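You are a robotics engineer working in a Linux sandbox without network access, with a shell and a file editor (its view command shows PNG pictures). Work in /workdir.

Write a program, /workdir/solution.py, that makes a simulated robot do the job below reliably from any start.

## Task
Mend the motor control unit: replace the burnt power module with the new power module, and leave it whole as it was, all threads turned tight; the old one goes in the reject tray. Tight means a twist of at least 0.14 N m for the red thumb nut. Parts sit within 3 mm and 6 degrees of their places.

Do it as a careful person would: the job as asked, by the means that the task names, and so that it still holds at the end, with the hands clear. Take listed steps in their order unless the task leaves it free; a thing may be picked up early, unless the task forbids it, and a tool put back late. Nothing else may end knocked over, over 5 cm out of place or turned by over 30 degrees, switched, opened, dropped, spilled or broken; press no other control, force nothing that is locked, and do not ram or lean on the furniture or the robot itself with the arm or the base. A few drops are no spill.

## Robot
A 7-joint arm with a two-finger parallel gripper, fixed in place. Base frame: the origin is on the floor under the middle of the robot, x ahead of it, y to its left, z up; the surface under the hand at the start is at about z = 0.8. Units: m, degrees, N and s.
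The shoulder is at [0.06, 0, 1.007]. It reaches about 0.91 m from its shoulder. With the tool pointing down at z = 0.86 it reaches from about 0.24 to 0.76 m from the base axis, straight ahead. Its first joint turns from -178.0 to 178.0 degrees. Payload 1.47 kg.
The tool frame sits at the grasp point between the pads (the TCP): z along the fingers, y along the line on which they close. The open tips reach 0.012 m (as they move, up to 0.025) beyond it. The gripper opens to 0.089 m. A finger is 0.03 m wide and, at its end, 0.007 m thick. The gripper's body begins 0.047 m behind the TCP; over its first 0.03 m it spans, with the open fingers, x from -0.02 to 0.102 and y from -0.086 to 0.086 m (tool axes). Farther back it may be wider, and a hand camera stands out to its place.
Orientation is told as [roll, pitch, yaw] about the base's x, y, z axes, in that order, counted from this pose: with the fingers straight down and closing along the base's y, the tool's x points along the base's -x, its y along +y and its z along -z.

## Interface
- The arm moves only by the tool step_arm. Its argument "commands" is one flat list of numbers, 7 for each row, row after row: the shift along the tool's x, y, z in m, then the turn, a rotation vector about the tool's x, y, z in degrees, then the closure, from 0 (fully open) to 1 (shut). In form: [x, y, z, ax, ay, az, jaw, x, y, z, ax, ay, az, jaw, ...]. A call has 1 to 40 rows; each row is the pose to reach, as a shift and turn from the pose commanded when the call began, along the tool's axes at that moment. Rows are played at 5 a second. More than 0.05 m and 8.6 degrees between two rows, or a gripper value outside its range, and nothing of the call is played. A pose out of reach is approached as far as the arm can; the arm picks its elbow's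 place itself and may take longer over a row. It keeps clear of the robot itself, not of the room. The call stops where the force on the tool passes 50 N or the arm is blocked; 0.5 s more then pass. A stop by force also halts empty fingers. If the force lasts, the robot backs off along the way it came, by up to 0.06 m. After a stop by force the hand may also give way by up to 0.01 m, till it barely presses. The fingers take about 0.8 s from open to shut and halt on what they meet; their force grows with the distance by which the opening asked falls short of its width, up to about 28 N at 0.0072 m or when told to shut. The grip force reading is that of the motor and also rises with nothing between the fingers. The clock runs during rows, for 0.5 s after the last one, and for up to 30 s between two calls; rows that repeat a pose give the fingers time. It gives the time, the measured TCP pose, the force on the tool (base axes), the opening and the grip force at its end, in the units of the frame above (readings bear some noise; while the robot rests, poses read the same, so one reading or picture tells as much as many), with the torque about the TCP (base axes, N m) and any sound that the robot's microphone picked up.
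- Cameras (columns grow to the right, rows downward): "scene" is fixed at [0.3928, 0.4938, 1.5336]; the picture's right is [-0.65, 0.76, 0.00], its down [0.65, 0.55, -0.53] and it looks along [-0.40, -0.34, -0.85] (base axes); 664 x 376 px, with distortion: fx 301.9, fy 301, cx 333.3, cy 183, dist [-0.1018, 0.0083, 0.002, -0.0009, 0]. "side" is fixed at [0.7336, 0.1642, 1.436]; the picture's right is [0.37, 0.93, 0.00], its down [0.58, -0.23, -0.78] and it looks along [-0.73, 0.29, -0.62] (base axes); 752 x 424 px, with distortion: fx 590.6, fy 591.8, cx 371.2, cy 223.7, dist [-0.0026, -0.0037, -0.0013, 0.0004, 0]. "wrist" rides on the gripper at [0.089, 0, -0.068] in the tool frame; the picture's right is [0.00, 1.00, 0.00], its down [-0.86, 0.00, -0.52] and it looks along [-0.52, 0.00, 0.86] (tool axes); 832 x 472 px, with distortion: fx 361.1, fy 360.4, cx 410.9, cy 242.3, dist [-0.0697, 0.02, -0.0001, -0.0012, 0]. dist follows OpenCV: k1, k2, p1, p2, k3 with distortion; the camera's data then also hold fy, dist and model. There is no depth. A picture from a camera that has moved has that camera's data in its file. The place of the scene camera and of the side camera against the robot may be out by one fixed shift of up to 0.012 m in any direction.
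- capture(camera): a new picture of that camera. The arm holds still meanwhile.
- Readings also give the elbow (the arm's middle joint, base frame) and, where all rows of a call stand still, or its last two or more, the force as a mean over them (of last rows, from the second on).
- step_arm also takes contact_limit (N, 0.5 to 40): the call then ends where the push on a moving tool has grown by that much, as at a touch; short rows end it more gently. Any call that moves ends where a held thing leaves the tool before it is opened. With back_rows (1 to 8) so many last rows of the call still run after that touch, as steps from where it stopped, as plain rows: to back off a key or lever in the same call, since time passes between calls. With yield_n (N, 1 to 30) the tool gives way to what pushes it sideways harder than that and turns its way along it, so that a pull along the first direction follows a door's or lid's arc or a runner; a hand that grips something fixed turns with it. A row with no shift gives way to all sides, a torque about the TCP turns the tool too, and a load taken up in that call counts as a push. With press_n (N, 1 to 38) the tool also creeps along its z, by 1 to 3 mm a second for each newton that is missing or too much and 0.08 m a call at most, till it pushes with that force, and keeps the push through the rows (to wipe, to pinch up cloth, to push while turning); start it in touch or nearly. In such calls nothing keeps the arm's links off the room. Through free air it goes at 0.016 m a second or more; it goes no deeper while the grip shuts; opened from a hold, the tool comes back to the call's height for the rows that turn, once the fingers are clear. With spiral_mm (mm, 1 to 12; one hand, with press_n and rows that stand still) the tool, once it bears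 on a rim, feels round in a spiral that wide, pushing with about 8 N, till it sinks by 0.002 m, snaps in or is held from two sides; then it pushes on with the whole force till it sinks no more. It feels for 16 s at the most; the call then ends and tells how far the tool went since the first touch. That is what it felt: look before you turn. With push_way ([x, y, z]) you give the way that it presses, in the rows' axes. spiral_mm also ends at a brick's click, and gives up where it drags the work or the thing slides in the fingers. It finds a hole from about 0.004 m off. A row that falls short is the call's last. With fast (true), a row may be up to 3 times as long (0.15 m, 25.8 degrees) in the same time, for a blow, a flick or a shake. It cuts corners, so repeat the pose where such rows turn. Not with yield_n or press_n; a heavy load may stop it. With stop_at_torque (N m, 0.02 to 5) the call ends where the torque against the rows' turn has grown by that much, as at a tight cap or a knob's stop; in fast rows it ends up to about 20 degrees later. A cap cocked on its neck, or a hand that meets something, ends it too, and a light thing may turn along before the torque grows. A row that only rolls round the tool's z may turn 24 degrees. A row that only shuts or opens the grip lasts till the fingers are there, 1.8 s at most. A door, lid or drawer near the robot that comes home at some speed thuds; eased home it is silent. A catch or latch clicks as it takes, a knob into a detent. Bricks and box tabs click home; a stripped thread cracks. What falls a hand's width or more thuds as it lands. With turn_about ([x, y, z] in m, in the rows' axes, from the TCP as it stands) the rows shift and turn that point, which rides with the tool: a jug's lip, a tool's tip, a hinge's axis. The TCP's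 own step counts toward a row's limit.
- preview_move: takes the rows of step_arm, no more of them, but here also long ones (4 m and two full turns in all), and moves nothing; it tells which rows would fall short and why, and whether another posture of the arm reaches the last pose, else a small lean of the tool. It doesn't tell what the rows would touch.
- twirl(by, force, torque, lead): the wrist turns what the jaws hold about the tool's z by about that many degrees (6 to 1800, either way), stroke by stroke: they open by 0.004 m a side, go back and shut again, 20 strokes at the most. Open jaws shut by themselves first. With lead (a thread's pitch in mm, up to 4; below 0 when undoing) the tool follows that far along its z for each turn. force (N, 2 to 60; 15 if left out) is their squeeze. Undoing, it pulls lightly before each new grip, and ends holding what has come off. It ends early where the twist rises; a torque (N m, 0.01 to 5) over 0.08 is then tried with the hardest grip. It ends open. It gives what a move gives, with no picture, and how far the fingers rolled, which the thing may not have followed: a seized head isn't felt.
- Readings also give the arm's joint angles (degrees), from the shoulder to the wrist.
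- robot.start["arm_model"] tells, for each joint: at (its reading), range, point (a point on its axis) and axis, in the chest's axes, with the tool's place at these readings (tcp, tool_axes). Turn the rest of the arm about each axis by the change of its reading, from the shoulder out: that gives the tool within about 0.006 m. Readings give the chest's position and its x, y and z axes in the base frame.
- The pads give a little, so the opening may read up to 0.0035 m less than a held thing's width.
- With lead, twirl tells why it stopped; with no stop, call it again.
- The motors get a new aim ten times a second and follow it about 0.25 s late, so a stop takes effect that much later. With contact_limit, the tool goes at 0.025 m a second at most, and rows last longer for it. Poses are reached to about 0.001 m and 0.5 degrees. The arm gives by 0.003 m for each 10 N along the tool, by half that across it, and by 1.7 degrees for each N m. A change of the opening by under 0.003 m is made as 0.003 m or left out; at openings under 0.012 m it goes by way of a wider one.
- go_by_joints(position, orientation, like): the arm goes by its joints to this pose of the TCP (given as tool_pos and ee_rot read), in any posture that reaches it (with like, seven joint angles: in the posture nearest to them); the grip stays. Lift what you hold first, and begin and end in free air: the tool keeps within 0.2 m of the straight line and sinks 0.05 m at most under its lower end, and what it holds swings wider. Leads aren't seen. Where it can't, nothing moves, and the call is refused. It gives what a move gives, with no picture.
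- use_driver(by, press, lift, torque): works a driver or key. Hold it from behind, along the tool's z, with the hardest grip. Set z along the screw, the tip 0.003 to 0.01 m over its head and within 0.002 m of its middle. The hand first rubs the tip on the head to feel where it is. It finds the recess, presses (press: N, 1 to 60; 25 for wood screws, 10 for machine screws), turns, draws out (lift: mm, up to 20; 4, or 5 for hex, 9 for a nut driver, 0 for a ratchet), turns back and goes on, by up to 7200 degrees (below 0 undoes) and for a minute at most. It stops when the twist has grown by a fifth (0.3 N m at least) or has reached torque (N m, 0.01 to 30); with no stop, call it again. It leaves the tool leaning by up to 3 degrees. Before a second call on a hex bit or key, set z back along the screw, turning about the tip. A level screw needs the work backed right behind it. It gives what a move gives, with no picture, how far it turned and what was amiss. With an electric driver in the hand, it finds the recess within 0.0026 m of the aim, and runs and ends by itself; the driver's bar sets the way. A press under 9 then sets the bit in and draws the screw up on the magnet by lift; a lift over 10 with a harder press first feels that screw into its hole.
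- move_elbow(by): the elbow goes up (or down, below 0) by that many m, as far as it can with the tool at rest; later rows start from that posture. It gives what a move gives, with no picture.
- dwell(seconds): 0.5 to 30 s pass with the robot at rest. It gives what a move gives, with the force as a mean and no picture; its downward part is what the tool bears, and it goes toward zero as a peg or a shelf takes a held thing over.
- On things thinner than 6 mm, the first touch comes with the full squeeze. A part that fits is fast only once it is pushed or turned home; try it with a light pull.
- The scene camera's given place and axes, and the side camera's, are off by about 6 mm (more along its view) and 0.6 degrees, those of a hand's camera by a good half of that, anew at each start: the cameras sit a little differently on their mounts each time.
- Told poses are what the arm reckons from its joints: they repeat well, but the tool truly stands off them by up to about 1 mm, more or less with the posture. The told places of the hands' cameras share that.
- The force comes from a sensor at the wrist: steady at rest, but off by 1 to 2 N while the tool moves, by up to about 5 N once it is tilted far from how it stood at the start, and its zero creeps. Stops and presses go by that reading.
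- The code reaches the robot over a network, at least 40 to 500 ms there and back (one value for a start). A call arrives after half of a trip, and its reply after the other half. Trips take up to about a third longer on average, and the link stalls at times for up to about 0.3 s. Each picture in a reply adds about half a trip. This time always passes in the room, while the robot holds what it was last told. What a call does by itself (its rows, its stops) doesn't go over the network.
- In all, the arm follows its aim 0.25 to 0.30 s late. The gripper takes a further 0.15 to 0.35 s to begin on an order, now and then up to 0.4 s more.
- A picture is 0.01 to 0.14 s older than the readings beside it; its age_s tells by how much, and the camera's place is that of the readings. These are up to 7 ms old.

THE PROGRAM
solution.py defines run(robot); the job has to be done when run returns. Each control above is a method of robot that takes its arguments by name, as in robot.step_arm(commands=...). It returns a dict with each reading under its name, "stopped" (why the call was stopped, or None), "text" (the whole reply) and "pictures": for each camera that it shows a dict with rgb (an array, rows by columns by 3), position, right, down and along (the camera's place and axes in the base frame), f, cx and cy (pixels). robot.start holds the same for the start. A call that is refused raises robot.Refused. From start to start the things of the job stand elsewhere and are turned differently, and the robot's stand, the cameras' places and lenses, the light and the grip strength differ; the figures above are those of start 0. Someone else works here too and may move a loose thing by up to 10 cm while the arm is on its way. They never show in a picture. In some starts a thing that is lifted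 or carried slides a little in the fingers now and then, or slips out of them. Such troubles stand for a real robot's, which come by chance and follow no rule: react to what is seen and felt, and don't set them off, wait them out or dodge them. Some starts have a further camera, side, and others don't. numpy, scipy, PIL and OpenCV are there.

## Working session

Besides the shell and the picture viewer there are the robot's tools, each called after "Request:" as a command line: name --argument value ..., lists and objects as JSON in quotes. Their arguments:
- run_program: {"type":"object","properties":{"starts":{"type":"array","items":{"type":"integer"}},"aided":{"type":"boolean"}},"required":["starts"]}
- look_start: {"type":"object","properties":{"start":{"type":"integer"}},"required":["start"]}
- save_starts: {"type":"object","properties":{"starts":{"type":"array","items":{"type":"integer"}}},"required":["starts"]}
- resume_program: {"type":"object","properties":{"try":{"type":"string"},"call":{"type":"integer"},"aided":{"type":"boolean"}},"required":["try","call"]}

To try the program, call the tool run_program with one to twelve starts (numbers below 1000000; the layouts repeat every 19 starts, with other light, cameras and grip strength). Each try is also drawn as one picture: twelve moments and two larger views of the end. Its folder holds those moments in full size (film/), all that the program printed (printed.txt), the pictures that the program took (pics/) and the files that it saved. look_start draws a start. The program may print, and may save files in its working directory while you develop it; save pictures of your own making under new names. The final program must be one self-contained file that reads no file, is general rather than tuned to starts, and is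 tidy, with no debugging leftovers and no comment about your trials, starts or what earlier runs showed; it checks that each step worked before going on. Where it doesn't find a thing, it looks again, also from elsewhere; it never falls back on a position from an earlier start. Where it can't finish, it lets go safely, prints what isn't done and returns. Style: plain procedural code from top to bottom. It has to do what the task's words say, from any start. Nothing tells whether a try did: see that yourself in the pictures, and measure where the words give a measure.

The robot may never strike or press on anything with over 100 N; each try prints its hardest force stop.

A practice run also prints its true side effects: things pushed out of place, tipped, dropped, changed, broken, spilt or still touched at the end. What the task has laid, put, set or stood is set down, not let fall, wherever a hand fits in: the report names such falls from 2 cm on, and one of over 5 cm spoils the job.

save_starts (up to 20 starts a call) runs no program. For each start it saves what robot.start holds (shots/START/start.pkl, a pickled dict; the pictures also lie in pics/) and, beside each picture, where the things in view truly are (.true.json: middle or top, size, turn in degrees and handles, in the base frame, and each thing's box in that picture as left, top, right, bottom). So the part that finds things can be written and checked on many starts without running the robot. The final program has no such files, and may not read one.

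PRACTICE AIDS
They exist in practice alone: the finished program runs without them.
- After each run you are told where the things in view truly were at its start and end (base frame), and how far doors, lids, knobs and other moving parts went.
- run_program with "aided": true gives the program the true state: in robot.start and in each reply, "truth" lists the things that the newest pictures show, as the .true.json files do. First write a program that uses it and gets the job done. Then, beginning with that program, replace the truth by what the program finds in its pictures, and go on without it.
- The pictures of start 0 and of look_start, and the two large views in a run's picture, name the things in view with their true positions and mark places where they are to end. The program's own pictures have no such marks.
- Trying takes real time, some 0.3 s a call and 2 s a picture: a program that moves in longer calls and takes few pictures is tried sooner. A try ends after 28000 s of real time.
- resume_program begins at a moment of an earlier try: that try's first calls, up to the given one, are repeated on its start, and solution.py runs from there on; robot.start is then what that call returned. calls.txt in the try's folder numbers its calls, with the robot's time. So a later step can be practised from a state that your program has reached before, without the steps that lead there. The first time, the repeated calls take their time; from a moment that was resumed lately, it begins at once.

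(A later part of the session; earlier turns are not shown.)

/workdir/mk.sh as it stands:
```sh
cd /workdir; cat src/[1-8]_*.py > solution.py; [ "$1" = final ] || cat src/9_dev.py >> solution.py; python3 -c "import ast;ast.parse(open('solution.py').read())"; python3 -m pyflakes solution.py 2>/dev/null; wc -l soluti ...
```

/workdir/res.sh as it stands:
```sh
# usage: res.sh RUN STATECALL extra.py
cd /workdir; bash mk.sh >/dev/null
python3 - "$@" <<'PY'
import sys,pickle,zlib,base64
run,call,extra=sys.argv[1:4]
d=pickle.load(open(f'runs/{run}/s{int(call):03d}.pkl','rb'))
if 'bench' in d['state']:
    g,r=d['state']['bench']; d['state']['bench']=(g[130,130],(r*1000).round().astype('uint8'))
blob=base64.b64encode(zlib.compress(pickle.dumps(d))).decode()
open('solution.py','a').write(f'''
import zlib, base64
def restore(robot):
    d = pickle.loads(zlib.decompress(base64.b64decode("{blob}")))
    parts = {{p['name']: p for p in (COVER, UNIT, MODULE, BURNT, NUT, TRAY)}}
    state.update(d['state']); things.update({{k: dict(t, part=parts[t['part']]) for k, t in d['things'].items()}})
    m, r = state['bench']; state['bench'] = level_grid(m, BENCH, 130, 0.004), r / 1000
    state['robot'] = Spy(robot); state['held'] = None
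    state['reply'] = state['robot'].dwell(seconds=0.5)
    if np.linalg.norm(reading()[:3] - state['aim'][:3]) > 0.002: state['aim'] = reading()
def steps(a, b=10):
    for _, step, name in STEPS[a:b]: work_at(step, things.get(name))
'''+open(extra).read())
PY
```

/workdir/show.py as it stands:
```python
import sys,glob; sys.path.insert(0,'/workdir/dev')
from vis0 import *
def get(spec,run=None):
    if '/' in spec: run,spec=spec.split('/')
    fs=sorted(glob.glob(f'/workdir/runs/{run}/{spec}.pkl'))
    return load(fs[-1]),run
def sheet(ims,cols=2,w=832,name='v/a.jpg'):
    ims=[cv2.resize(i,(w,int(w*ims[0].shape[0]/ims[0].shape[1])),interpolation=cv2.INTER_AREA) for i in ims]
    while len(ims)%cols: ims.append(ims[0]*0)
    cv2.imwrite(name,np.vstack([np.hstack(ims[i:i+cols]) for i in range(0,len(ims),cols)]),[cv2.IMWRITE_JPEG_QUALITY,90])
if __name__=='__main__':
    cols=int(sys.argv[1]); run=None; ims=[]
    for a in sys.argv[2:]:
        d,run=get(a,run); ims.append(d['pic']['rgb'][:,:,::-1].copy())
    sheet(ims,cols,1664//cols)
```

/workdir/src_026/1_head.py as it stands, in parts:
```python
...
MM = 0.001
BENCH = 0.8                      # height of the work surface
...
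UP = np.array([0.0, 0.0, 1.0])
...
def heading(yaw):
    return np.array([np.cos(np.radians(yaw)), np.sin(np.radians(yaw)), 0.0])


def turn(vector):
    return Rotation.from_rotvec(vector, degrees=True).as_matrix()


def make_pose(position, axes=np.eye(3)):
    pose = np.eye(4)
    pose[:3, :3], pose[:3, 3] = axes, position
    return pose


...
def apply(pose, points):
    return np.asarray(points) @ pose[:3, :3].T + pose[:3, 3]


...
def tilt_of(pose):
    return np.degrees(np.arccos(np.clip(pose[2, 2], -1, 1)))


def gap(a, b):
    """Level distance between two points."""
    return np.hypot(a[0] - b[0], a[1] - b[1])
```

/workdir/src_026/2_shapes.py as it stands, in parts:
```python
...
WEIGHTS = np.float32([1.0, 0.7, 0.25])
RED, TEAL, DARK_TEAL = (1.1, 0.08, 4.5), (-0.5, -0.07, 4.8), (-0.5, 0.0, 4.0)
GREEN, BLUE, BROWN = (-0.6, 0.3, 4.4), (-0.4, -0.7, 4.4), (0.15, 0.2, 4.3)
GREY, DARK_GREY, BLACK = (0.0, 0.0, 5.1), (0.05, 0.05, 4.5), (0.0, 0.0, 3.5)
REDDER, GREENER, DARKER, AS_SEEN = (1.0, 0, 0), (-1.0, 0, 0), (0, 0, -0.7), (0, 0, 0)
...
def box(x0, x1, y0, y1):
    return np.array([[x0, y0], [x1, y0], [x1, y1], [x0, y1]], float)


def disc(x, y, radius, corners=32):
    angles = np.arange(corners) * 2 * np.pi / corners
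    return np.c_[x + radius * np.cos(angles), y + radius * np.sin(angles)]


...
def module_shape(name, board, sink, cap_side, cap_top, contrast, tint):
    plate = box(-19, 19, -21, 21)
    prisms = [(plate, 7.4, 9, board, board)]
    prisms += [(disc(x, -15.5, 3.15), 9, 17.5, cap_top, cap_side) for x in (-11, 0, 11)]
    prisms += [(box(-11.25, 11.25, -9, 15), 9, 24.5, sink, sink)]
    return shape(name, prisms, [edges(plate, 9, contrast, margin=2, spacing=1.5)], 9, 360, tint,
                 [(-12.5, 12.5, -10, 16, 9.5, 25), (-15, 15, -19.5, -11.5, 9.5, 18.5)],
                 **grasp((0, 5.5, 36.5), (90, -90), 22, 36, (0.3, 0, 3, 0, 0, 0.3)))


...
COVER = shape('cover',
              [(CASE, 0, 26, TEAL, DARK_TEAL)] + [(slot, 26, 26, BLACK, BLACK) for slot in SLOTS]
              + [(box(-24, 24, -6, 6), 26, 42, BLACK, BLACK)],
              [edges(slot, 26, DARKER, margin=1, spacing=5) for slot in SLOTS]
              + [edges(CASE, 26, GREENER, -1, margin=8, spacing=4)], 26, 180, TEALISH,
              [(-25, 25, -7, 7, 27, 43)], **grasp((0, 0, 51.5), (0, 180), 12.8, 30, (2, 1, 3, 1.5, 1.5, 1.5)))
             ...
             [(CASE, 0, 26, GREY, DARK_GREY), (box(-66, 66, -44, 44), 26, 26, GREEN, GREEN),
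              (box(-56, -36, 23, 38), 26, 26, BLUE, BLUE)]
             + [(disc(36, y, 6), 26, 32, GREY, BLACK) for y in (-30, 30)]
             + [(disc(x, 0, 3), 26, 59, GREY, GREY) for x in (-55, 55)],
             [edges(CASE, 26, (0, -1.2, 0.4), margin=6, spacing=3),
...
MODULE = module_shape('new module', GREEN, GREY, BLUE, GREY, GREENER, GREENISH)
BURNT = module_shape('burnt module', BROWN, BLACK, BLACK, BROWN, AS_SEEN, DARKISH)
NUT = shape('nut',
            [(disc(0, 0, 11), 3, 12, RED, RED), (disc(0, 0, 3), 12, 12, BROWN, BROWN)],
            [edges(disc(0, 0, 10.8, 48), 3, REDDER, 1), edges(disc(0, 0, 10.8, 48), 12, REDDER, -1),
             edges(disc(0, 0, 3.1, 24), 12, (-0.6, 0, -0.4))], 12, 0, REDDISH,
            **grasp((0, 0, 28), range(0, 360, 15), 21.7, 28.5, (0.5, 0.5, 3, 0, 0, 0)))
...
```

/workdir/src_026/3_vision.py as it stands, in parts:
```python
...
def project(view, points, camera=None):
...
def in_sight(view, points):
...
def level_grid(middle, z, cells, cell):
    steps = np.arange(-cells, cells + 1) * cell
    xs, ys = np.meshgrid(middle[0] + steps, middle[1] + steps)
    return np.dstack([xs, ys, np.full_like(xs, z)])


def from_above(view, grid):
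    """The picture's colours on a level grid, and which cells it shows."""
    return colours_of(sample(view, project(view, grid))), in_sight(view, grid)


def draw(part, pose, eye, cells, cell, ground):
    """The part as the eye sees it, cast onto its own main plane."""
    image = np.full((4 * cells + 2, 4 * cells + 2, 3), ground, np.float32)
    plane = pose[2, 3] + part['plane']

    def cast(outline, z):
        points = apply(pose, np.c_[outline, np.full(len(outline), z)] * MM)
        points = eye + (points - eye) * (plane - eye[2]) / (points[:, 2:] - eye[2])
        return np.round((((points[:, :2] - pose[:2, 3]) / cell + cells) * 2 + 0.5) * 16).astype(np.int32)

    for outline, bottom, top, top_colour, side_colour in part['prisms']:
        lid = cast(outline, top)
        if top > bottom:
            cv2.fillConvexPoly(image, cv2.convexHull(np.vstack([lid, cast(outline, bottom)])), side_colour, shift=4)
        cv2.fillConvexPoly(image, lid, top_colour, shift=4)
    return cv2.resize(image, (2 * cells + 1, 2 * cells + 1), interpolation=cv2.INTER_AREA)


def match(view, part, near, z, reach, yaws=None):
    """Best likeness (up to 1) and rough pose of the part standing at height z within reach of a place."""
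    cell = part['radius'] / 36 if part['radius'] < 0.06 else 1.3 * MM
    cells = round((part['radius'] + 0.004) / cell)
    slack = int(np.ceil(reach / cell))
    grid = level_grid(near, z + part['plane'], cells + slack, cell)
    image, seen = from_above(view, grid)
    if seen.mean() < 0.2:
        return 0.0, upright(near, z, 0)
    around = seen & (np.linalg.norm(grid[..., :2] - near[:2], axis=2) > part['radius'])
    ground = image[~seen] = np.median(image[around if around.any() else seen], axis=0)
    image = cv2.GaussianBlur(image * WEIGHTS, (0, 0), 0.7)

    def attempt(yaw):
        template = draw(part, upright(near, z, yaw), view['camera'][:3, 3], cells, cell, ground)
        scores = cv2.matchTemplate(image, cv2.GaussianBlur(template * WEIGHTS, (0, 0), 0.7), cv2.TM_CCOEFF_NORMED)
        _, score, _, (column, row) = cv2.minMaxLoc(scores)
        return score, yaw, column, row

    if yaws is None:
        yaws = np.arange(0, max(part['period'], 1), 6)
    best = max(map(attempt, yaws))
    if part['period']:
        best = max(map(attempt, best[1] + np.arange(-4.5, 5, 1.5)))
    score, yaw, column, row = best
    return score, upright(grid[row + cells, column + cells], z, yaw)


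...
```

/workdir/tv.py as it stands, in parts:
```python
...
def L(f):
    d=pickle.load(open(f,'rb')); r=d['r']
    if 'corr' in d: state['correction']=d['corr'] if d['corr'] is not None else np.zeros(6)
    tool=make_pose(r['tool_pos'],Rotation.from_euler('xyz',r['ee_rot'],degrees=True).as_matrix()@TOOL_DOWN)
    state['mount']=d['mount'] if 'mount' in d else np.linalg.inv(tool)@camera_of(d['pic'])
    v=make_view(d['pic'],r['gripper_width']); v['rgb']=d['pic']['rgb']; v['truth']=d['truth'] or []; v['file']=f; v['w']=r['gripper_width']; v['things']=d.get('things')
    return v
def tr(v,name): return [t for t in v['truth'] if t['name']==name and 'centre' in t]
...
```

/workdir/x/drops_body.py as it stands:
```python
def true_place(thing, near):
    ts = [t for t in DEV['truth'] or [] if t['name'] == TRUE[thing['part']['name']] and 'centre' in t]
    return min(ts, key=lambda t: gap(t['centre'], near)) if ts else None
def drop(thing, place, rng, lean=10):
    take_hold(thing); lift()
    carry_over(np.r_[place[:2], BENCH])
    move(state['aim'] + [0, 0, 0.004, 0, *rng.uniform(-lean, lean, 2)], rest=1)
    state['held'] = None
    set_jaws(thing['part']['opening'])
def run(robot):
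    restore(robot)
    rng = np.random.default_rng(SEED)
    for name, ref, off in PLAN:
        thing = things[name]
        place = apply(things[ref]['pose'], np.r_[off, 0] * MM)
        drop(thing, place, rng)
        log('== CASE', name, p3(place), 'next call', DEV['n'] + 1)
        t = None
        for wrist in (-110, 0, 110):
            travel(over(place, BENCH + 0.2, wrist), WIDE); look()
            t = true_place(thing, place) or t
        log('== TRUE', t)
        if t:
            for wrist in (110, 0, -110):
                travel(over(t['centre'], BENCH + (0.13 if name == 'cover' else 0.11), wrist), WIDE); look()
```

```bash
cd /workdir && grep -E "CASE|TRUE|PIC run" runs/030_start21/log.txt | cut -c1-260; grep -E "CASE|PIC" runs/029_start7/log.txt
```

```text
== CASE first nut (128.7 417.9 800.0) next call 18
[19] PIC run<<module>
[21] PIC run<<module>
[23] PIC run<<module>
== TRUE {'name': 'red thumb nut', 'centre': [0.127, 0.419, 0.832], 'size': [0.022, 0.022, 0.012], 'yaw': 26.0, 'tilt': 0, 'foot_top_z': [0.826, 0.838]}
[25] PIC run<<module>
[27] PIC run<<module>
[29] PIC run<<module>
== CASE burnt module (313.9 550.6 800.0) next call 45
[46] PIC run<<module>
[48] PIC run<<module>
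[50] PIC run<<module>
== TRUE {'name': 'burnt power module', 'centre': [0.262, 0.467, 0.814], 'size': [0.038, 0.042, 0.025], 'yaw': -82.0, 'tilt': 20, 'foot_top_z': [0.795, 0.833]}
[52] PIC run<<module>
[54] PIC run<<module>
[56] PIC run<<module>
== CASE new module (271.6 379.4 800.0) next call 71
[72] PIC run<<module>
[74] PIC run<<module>
[76] PIC run<<module>
== TRUE {'name': 'power module', 'centre': [0.236, 0.456, 0.817], 'size': [0.038, 0.042, 0.025], 'yaw': -173.0, 'tilt': 32, 'foot_top_z': [0.797, 0.838]}
[78] PIC run<<module>
[80] PIC run<<module>
[82] PIC run<<module>
== CASE second nut (296.2 411.4 800.0) next call 98
[99] PIC run<<module>
[101] PIC run<<module>
[103] PIC run<<module>
== TRUE {'name': 'red thumb nut', 'centre': [0.336, 0.542, 0.808], 'size': [0.022, 0.022, 0.012], 'yaw': -152.0, 'tilt': 0, 'foot_top_z': [0.802, 0.814]}
[105] PIC run<<module>
[107] PIC run<<module>
[109] PIC run<<module>
== CASE new module (463.3 300.9 800.0) next call 2
[3] PIC run<<module>
[5] PIC run<<module>
[7] PIC run<<module>
[9] PIC run<<module>
[11] PIC run<<module>
[13] PIC run<<module>
```

```bash
cd /workdir && cat > t13.py <<'E'
import sys,re
from tv import *
def crops(run,ids,name,half=0.05,size=280):
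    out=[]
    for i in ids:
        v=L(f'runs/{run}/p{i:03d}.pkl'); ts=tr(v,name)
        c=np.array([416,236.]);h=110
        if ts:
            t=min(ts,key=lambda t:gap(t['centre'],v['tool'][:3,3])); c=project(v,np.array(t['centre'])); h=half*361/np.linalg.norm(v['camera'][:3,3]-t['centre'])
        k=size/(2*h); M=np.array([[k,0,-(c[0]-h)*k],[0,k,-(c[1]-h)*k]])
        out.append(cv2.warpAffine(v['rgb'][:,:,::-1].copy(),M,(size,size),flags=cv2.INTER_CUBIC))
    return out
if __name__=='__main__':
    ims=crops('029_start7',[9,11,13],'power module')+crops('030_start21',[52,54,56],'burnt power module')+crops('030_start21',[78,80,82],'power module')+crops('030_start21',[105,107,109],'red thumb nut',0.03)
    sheet(ims,6,270)
E
python3 t13.py
```

```text
(no output)
```

View /workdir/v/a.jpg

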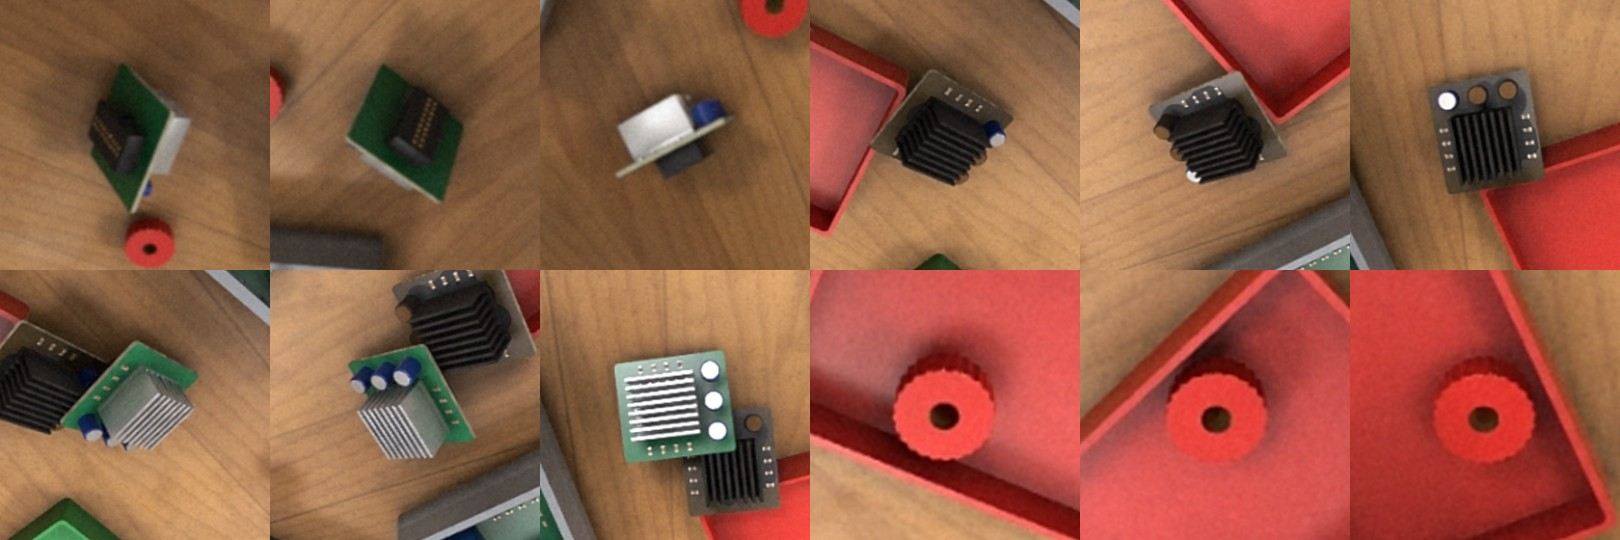

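```bash
cd /workdir && cat > x/d2.py <<'E'
SEED = 2
PLAN = [('burnt module', 'unit', [25, 0]), ('new module', 'unit', [-25, -10]), ('first nut', 'cover', [-60, 46]), ('second nut', 'cover', [5, 8]), ]
E
cat x/drops_body.py >> x/d2.py; bash res.sh 026_start30 183 x/d2.py
```

```text
(no output)
```

Request:
resume_program --try "026_start30" --call 183 --aided true

```text
start 30: the program ran to its end; ended at 455 s after 109 calls; force stops 0; side effects: none; picture: runs/031_start30/film.png
truly, at the start (base frame, m): motor control unit middle [0.25, 0.547, 0.83], turned 17.0 degrees; control unit cover middle [0.25, 0.547, 0.847], turned 17.0 degrees; power module middle [0.298, 0.411, 0.812], turned 174.0 degrees; red thumb nut middle [0.198, 0.531, 0.858], turned 17.0 degrees; red thumb nut middle [0.303, 0.563, 0.858], turned 17.0 degrees; reject tray top [0.368, 0.705, 0.802], turned -6.0 degrees; tested parts tray middle [0.21, 0.705, 0.808], turned 0.0 degrees
truly, at the end (base frame, m): motor control unit middle [0.25, 0.546, 0.83], turned 17.0 degrees; control unit cover middle [0.05, 0.548, 0.821], turned 37.0 degrees; power module middle [0.238, 0.573, 0.83], turned 108.0 degrees; red thumb nut middle [-0.043, 0.572, 0.806], turned 29.0 degrees; red thumb nut middle [0.054, 0.552, 0.848], turned 46.0 degrees; burnt power module middle [0.281, 0.544, 0.832], turned 56.0 degrees; reject tray top [0.368, 0.705, 0.802], turned -6.0 degrees; parts scale tare button middle [0.077, 0.713, 0.819], slid to -0.0 (shut 0.0, open 0.002); tested parts tray middle [0.21, 0.705, 0.808], turned 0.0 degrees; parts scale middle [0.035, 0.775, 0.809], turned 0.0 degrees; flux pen middle [0.271, 0.775, 0.806], turned -90.0 degrees; mini speaker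 middle [-0.213, 0.775, 0.805], turned 5.0 degrees; reject tray middle [0.368, 0.705, 0.808], turned -6.0 degrees; microphone board middle [-0.219, 0.805, 0.804], turned 2.0 degrees; kit tray middle [0.01, 0.925, 0.808], turned 0.0 degrees; soldering tile middle [0.27, 0.86, 0.803], turned 0.0 degrees
truly, parts that move: parts scale tare button slides from 0 (shut) to 2 (open) mm: -0 at the start, -0 to -0 on the way, -0 at the end; solder reel turns from 0 (shut) to 360 (open) degrees: -0 at the start, -0 to -0 on the way, -0 at the end
```

```bash
cd /workdir && cat > x/d3.py <<'E'
SEED = 3
PLAN = [('burnt module', 'tray', [5, 0]), ('new module', 'new module', [-20, 20]), ('first nut', 'unit', [-10, 0]), ('cover', 'unit', [10, 62]), ]
E
cat x/drops_body.py >> x/d3.py; bash res.sh 026_start33 187 x/d3.py
```

```text
(no output)
```

Request:
resume_program --try "026_start33" --call 187 --aided true

```text
start 33: the program ran to its end; ended at 599 s after 116 calls; force stops 0; side effects: cb burnt was dropped, not set down; picture: runs/032_start33/film.png
truly, at the start (base frame, m): motor control unit middle [0.315, 0.318, 0.83], turned 11.0 degrees; control unit cover middle [0.315, 0.318, 0.847], turned 11.0 degrees; power module middle [0.456, 0.355, 0.812], turned 95.0 degrees; red thumb nut middle [0.261, 0.307, 0.858], turned 11.0 degrees; red thumb nut middle [0.369, 0.328, 0.858], turned 11.0 degrees; reject tray top [0.346, 0.531, 0.802], turned -21.0 degrees; parts scale tare button middle [0.077, 0.563, 0.819], slid to -0.0 (shut 0.0, open 0.002); tested parts tray middle [0.21, 0.555, 0.808], turned 0.0 degrees; reject tray middle [0.346, 0.531, 0.808], turned -21.0 degrees; parts scale middle [0.035, 0.625, 0.809], turned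 0.0 degrees; flux pen middle [0.271, 0.625, 0.806], turned -90.0 degrees; soldering tile middle [0.27, 0.71, 0.803], turned 0.0 degrees; load switch board middle [0.27, 0.714, 0.808], turned 0.0 degrees; solder reel middle [0.165, 0.785, 0.84], turned to -0.0 degrees (shut 0.0, open 360.0); solder reel stand middle [0.165, 0.785, 0.824], turned 0.0 degrees
truly, at the end (base frame, m): motor control unit middle [0.315, 0.318, 0.83], turned 11.0 degrees; control unit cover middle [0.317, 0.389, 0.837], turned 7.0 degrees; power module middle [0.42, 0.34, 0.812], turned 107.0 degrees; red thumb nut middle [0.303, 0.316, 0.827], turned -173.0 degrees; red thumb nut middle [0.459, 0.29, 0.806], turned 2.0 degrees; burnt power module middle [0.377, 0.515, 0.814], turned 24.0 degrees; reject tray top [0.347, 0.53, 0.802], turned -21.0 degrees; reject tray middle [0.347, 0.53, 0.808], turned -21.0 degrees; tested parts tray middle [0.21, 0.555, 0.808], turned 0.0 degrees; flux pen middle [0.271, 0.625, 0.806], turned -90.0 degrees; parts scale tare button middle [0.077, 0.563, 0.819], slid to -0.0 (shut 0.0, open 0.002); soldering tile middle [0.27, 0.71, 0.803], turned 0.0 degrees; soldering iron middle [0.44, 0.723, 0.838], turned 0.0 degrees; load switch board middle [0.27, 0.714, 0.808], turned 0.0 degrees; iron cord middle [0.522, 0.65, 0.808]; parts scale middle [0.035, 0.625, 0.809], turned 0.0 degrees
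truly, parts that move: parts scale tare button slides from 0 (shut) to 2 (open) mm: -0 at the start, -0 to -0 on the way, -0 at the end; solder reel turns from 0 (shut) to 360 (open) degrees: -0 at the start, -0 to -0 on the way, -0 at the end
```

```bash
cd /workdir && for r in runs/031* runs/032*; do echo $r; grep -E "CASE|TRUE|PIC run|EVENT" $r/log.txt | cut -c1-200 | sed 's/PIC run<<module>//' | tr '\n' ' ' | sed 's/== CASE/\n== CASE/g'; echo; done
```

```text
runs/031_start30

== CASE burnt module (274.5 554.0 800.0) next call 16 [17]  [19]  [21]  == TRUE {'name': 'burnt power module', 'centre': [0.281, 0.544, 0.832], 'size': [0.038, 0.042, 0.025], 'yaw': 56.0, 'tilt': 23, 'foot_top_z': [0.81, 0.855]} [23]  [25]  [27]  
== CASE new module (229.4 530.2 800.0) next call 45 [46]  [48]  [50]  == TRUE {'name': 'power module', 'centre': [0.238, 0.573, 0.83], 'size': [0.038, 0.042, 0.025], 'yaw': 108.0, 'tilt': 173, 'foot_top_z': [0.815, 0.844]} [52]  [54]  [56]  
== CASE first nut (-25.4 548.6 800.0) next call 71 [72]  [74]  [76]  == TRUE {'name': 'red thumb nut', 'centre': [-0.043, 0.572, 0.806], 'size': [0.022, 0.022, 0.012], 'yaw': 29.0, 'tilt': 180, 'foot_top_z': [0.8, 0.812]} [78]  [80]  [82]  
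== CASE second nut (49.5 556.5 800.0) next call 98 [99]  [101]  [103]  == TRUE {'name': 'red thumb nut', 'centre': [0.054, 0.552, 0.848], 'size': [0.022, 0.022, 0.012], 'yaw': 46.0, 'tilt': 0, 'foot_top_z': [0.842, 0.854]} [105]  [107]  [109]  
runs/032_start33

== CASE burnt module (342.4 532.5 800.0) next call 16 [17]  [19]  [21]  == TRUE {'name': 'burnt power module', 'centre': [0.377, 0.515, 0.814], 'size': [0.038, 0.042, 0.025], 'yaw': 24.0, 'tilt': 180, 'foot_top_z': [0.802, 0.827]} [23]  [25]  [27]  
== CASE new module (439.2 333.4 800.0) next call 43 [44]  [46]  [48]  == TRUE {'name': 'power module', 'centre': [0.42, 0.34, 0.812], 'size': [0.038, 0.042, 0.025], 'yaw': 107.0, 'tilt': 0, 'foot_top_z': [0.8, 0.825]} [50]  [52]  [54]  
== CASE first nut (305.7 316.1 800.0) next call 69 [70]  [72]  [74]  == TRUE {'name': 'red thumb nut', 'centre': [0.303, 0.316, 0.827], 'size': [0.022, 0.022, 0.012], 'yaw': -173.0, 'tilt': 142, 'foot_top_z': [0.813, 0.841]} [76]  [78]  [80]  
== CASE cover (313.0 380.8 800.0) next call 105 [106]  [108]  [110]  == TRUE {'name': 'control unit cover', 'centre': [0.317, 0.389, 0.837], 'size': [0.14, 0.096, 0.042], 'yaw': 7.0, 'tilt': 16, 'foot_top_z': [0.8, 0.874]} [112]  [114]  [116]  
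```

```bash
cd /workdir && python3 - <<'E'
from t13 import *
N='red thumb nut';B='burnt power module';M='power module'
ims=crops('031_start30',[23,25,27],B)+crops('031_start30',[52,54,56],M)+crops('031_start30',[78,80,82],N,0.022)+crops('031_start30',[105,107,109],N,0.03)
ims+=crops('032_start33',[23,25,27],B)+crops('032_start33',[76,78,80],N,0.035)+crops('032_start33',[112,114,116],'control unit cover',0.11)+crops('032_start33',[50,52,54],M)
sheet(ims,6,270)
E
```

```text
(no output)
```

View /workdir/v/a.jpg

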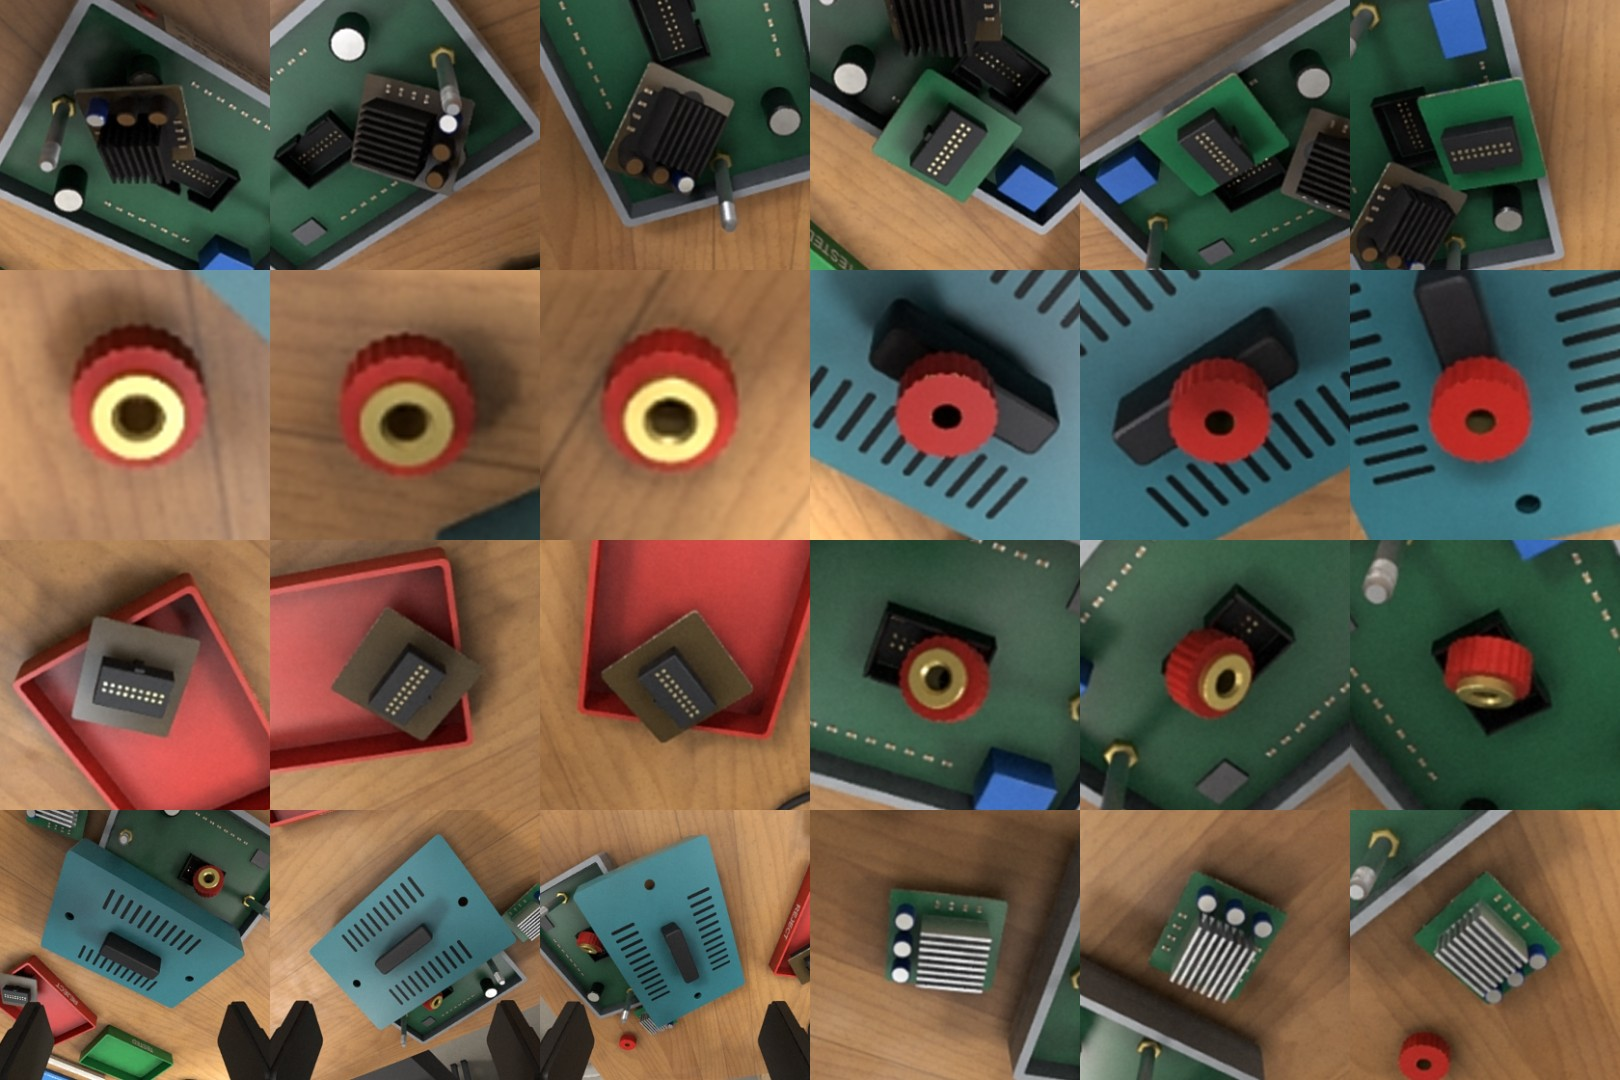

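```bash
cd /workdir && cp -r src src_028 && python3 - <<'E'
import re
p='src/2_shapes.py'; s=open(p).read()
s=s.replace("GREY, DARK_GREY, BLACK = (0.0, 0.0, 5.1), (0.05, 0.05, 4.5), (0.0, 0.0, 3.5)",
"GREY, DARK_GREY, BLACK, BRASS = (0.0, 0.0, 5.1), (0.05, 0.05, 4.5), (0.0, 0.0, 3.5), (0.15, 0.6, 5.1)")
s=s.replace("    prisms = [(plate, 7.4, 9, board, board)]\n","    prisms = [(plate, 7.4, 9, board, board), (box(-12, 12, -5.5, 5.5), 0, 7.4, BLACK, BLACK)]\n")
s=s.replace("(box(-56, -36, 23, 38), 26, 26, BLUE, BLUE)]","(box(-56, -36, 23, 38), 26.1, 26.1, BLUE, BLUE)]")
s=s.replace("[(disc(36, y, 6), 26, 32, GREY, BLACK)","[(disc(36, y, 6), 26.1, 32, GREY, BLACK)")
s=s.replace("[(disc(x, 0, 3), 26, 59, GREY, GREY)","[(disc(x, 0, 3), 26.2, 59, GREY, GREY)")
s=s.replace("[(disc(0, 0, 11), 3, 12, RED, RED), (disc(0, 0, 3), 12, 12, BROWN, BROWN)],",
"[(disc(0, 0, 11), 3, 12, RED, RED), (disc(0, 0, 7), 0.1, 3, BRASS, BRASS)]\n            + [(disc(0, 0, 3), z, z, BROWN, BROWN) for z in (0, 12)],")
open(p,'w').write(s)
p='src/3_vision.py'; s=open(p).read()
a=s.index('def draw('); b=s.index('def match(')
s=s[:a]+'''def middle_of(part, pose):
    """The middle of the part's main face."""
    return apply(pose, [0, 0, part['plane']])


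def draw(part, pose, eye, cells, cell, ground):
    """The part as the eye sees it, cast onto the level plane through its middle."""
    image = np.full((4 * cells + 2, 4 * cells + 2, 3), ground, np.float32)
    middle, own_eye = middle_of(part, pose), apply(np.linalg.inv(pose), eye) / MM

    def cast(outline, z):
        points = (outline @ pose[:3, :2].T + z * pose[:3, 2]) * MM + pose[:3, 3]
        points = eye + (points - eye) * (middle[2] - eye[2]) / (points[:, 2:] - eye[2])
        return np.round((((points[:, :2] - middle[:2]) / cell + cells) * 2 + 0.5) * 16).astype(np.int32)

    def distance(prism):
        return abs(prism[1] - own_eye[2]), gap(prism[0].mean(axis=0), own_eye)

    for outline, bottom, top, top_colour, side_colour in sorted(part['prisms'], key=distance, reverse=True):
        lid = cast(outline, top)
        cv2.fillConvexPoly(image, cv2.convexHull(np.vstack([lid, cast(outline, bottom)])), side_colour, shift=4)
        if own_eye[2] > top:
            cv2.fillConvexPoly(image, lid, top_colour, shift=4)
    return cv2.resize(image, (2 * cells + 1, 2 * cells + 1), interpolation=cv2.INTER_AREA)


'''+s[b:]
open(p,'w').write(s)
E
cat > t14.py <<'E'
from tv import *
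EW=float(__import__('os').environ.get('EW',1))
def soften(colours): return cv2.GaussianBlur(colours * WEIGHTS, (0, 0), 0.7)
def grain(image):
    dx, dy = cv2.Sobel(image, -1, 1, 0), cv2.Sobel(image, -1, 0, 1)
    xx, yy, xy = (dx * dx).sum(2), (dy * dy).sum(2), (dx * dy).sum(2)
    return np.dstack([xx - yy, 2 * xy]) / (xx + yy + KNEE)[..., None]
KNEE=float(__import__('os').environ.get('KNEE',0.08))
def attitudes(part, step):
    most = 40 if part is COVER else 180
    return [turn(tilt * heading(side)) @ turn(yaw * UP)
            for tilt in np.arange(0, most + 1, step)
            for side in np.linspace(0, 360, int(360 * np.sin(np.radians(tilt)) / step) + 1, endpoint=False)
            for yaw in np.arange(0, max(part['period'], 1), step)]
def matcher(views, part, middle, reach, depth, fineness):
    cell = part['radius'] / fineness
    cells, slack = round(1.3 * fineness), int((reach + depth) / cell) + 1
    grid = level_grid(middle, middle[2], cells + slack, cell)
    places = np.vstack([level_grid(middle, z, int(reach / cell) , cell).reshape(-1, 3) for z in middle[2] + np.linspace(-depth, depth, 2*int(depth/cell/1.5+1)+1)])
    sights = []; count = 0
    for view in views:
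        eye = view['camera'][:3, 3]
        image, seen = from_above(view, grid)
        if not seen.any(): continue
        ground = image[~seen] = np.median(image[seen], axis=0)
        cast = eye + (places - eye) * (middle[2] - eye[2]) / (places[:, 2:] - eye[2])
        column, row = np.clip(np.round((cast[:, :2] - middle[:2]) / cell) + slack, 0, 2 * slack).astype(int).T
        vis = in_sight(view, places); count = count + vis
        image = soften(image)
        sights.append((eye, ground, image, grain(image), row * (2 * slack + 1) + column, vis))
    def scores(axes, detail=False):
        pose = make_pose(middle - part['plane'] * axes[:, 2], axes)
        total = 0; det=[]
        for eye, ground, image, lines, index, vis in sights:
            template = soften(draw(part, pose, eye, cells, cell, ground))
            a = cv2.matchTemplate(image, template, cv2.TM_CCOEFF_NORMED)
            t2 = grain(soften(draw(part, pose, eye, cells, cell, (0.8,-0.8,5)))) 
            b = cv2.matchTemplate(lines, t2, cv2.TM_CCORR) / (t2**2).sum()
            total = total + ((a + EW*b)/(1+EW)).ravel()[index] * vis; det.append((a.ravel()[index],b.ravel()[index]))
        total = total / np.maximum(count, 2)
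        if detail: return [(round(float(a[total.argmax()]),2),round(float(b[total.argmax()]),2)) for a,b in det]
        return total
    return places, scores
def wide(views, part, near):
    places, scores = matcher(views, part, np.r_[near[:2], BENCH + part['plane'] + 0.018], 0.17, 0.024, 9)
    best = np.full(len(places), -1.0)
    for axes in attitudes(part, 30 if part is not COVER else 20): best = np.maximum(best, scores(axes))
    out = []
    for _ in range(4):
        k = best.argmax(); out.append((best[k], places[k])); best[np.linalg.norm(places[:, :2] - places[k, :2], axis=1) < 0.03] = -1
    return out
def examine(views, part, middle):
    places, scores = matcher(views, part, middle, 0.012, 0.02, 14)
    def attempt(axes):
        t = scores(axes); return t.max(), places[t.argmax()], axes
    rough = sorted(map(attempt, attitudes(part, 22.5 if part is not COVER else 13)), key=lambda r: -r[0])[:6]
    res = []
    for _, place, axes in rough:
        places, scores = matcher(views, part, place, part['radius']*0.15, 0.007, 26)
        best = attempt(axes)
        for step in (10, 10, 5, 5, 2.5):
            for way in np.vstack([np.eye(3), -np.eye(3)]):
                best = max(best, attempt(best[2] @ turn(step * way)), key=lambda r: r[0])
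        res.append((*best, scores(best[2], True)))
    s, place, axes, det = max(res, key=lambda r: r[0])
    return s, make_pose(place - part['plane'] * axes[:, 2], axes), det
CASES=[('029_start7',3,9,MODULE),('030_start21',19,25,NUT),('030_start21',46,52,BURNT),('030_start21',72,78,MODULE),('030_start21',99,105,NUT),
('031_start30',17,23,BURNT),('031_start30',46,52,MODULE),('031_start30',72,78,NUT),('031_start30',99,105,NUT),
('032_start33',17,23,BURNT),('032_start33',44,50,MODULE),('032_start33',70,76,NUT),('032_start33',106,112,COVER)]
TRUE={'cover':'control unit cover','new module':'power module','burnt module':'burnt power module','nut':'red thumb nut'}
def wire(v,part,pose,size=270):
    c=project(v,middle_of(part,pose)); h=1.5*part['radius']*361/np.linalg.norm(v['camera'][:3,3]-pose[:3,3])
    k=size/(2*h); M=np.array([[k,0,-(c[0]-h)*k],[0,k,-(c[1]-h)*k]])
    im=cv2.warpAffine(v['rgb'][:,:,::-1].copy(),M,(size,size),flags=cv2.INTER_CUBIC)
    for o,b,t,_,_ in part['prisms']:
        for z in {b,t}:
            q=((project(v,apply(pose,np.c_[o,np.full(len(o),z)]*MM))-c+h)*k).round().astype(np.int32); cv2.polylines(im,[q],True,(255,0,255),1)
    return im
if __name__=='__main__':
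    ims=[]
    for run,a,b,part in CASES:
        hv=[L(f'runs/{run}/p{a+2*k:03d}.pkl') for k in range(3)]; cv=[L(f'runs/{run}/p{b+2*k:03d}.pkl') for k in range(3)]
        t=min(sum((tr(v,TRUE[part['name']]) for v in cv),[]),key=lambda t:gap(t['centre'],cv[0]['tool'][:3,3]))
        t0=time.time(); W=wide(hv,part,hv[0]['tool'][:3,3]); t1=time.time()
        k=int(np.argmin([gap(p,t['centre']) for _,p in W])); start=W[k][1] if gap(W[k][1],t['centre'])<0.025 else np.array(t['centre'])
        s,pose,det=examine(cv,part,start)
        print(run,part['name'],'wide',[(round(float(s_),2),int(gap(p,t['centre'])*1e3)) for s_,p in W],'| close %.2f'%s,det,'err',np.round((apply(pose,[0,0,part['top']/2])-t['centre'])*1e3,1),'tilt %.0f/%d'%(tilt_of(pose),t['tilt']),'%.0fs %.0fs'%(t1-t0,time.time()-t1),flush=True)
        ims+=[wire(v,part,pose) for v in cv[:2]]
    sheet(ims,6,270)
E
OMP_NUM_THREADS=1 python3 t14.py
```

```text
029_start7 new module wide [(0.66, 3), (0.38, 161), (0.37, 107), (0.35, 83)] | close 0.80 [(0.81, 0.74), (0.9, 0.75), (0.89, 0.7)] err [-0.8 -0.3 -0. ] tilt 116/118 10s 13s
030_start21 nut wide [(0.93, 0), (0.65, 156), (0.59, 81), (0.52, 184)] | close 0.97 [(0.89, 1.03), (0.96, 1.06), (0.87, 1.03)] err [ 0.1 -0.4 -0. ] tilt 0/0 13s 4s
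030_start21 burnt module wide [(0.57, 187), (0.52, 1), (0.45, 86), (0.43, 164)] | close 0.63 [(0.68, 0.65), (0.51, 0.65), (0.57, 0.7)] err [-0.6  0.1  0.3] tilt 23/20 11s 14s
030_start21 new module wide [(0.6, 3), (0.45, 149), (0.44, 106), (0.43, 67)] | close 0.73 [(0.78, 0.71), (0.83, 0.67), (0.74, 0.67)] err [-0.7 -0.2  1. ] tilt 33/32 11s 13s
030_start21 nut wide [(0.64, 239), (0.59, 59), (0.54, 187), (0.52, 18)] | close 0.44 [(0.71, 0.36), (0.42, 0.32), (0.65, 0.18)] err [22.9 15.7  7. ] tilt 56/0 12s 4s
031_start30 burnt module wide [(0.66, 136), (0.44, 88), (0.39, 104), (0.38, 185)] | close 0.43 [(0.47, 0.28), (0.42, 0.48), (0.39, 0.56)] err [ 1.6 -3.3 -5.8] tilt 154/23 11s 13s
031_start30 new module wide [(0.51, 1), (0.45, 36), (0.41, 63), (0.4, 136)] | close 0.65 [(0.44, 0.65), (0.59, 0.74), (0.63, 0.82)] err [ 0.1  0.1 -0.8] tilt 171/173 11s 14s
031_start30 nut wide [(0.69, 0), (0.61, 85), (0.53, 111), (0.37, 139)] | close 0.91 [(0.81, 0.96), (0.88, 0.97), (0.89, 0.93)] err [ 0.6 -0.5  0.1] tilt 180/180 12s 4s
031_start30 nut wide [(0.9, 0), (0.65, 96), (0.52, 166), (0.49, 228)] | close 0.98 [(0.92, 0.97), (0.95, 0.99), (0.97, 1.08)] err [ 0.8 -0.7  0. ] tilt 0/0 13s 4s
032_start33 burnt module wide [(0.51, 1), (0.47, 169), (0.43, 222), (0.4, 169)] | close 0.61 [(0.47, 0.74), (0.45, 0.76), (0.46, 0.8)] err [0.7 0.7 0. ] tilt 180/180 11s 13s
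032_start33 new module wide [(0.58, 2), (0.5, 167), (0.42, 160), (0.41, 151)] | close 0.83 [(0.87, 0.75), (0.88, 0.76), (0.89, 0.81)] err [ 0.  -0.2  1.9] tilt 3/0 11s 13s
032_start33 nut wide [(0.87, 158), (0.83, 3), (0.56, 175), (0.5, 170)] | close 0.90 [(0.88, 0.95), (0.9, 0.9), (0.93, 0.84)] err [0.1 0.5 0.6] tilt 147/142 12s 4s
032_start33 cover wide [(0.59, 22), (0.54, 45), (0.52, 11), (0.5, 28)] | close 0.72 [(0.69, 0.72), (0.79, 0.63), (0.77, 0.74)] err [-0.7  0.5  0.4] tilt 17/16 2s 9s
```

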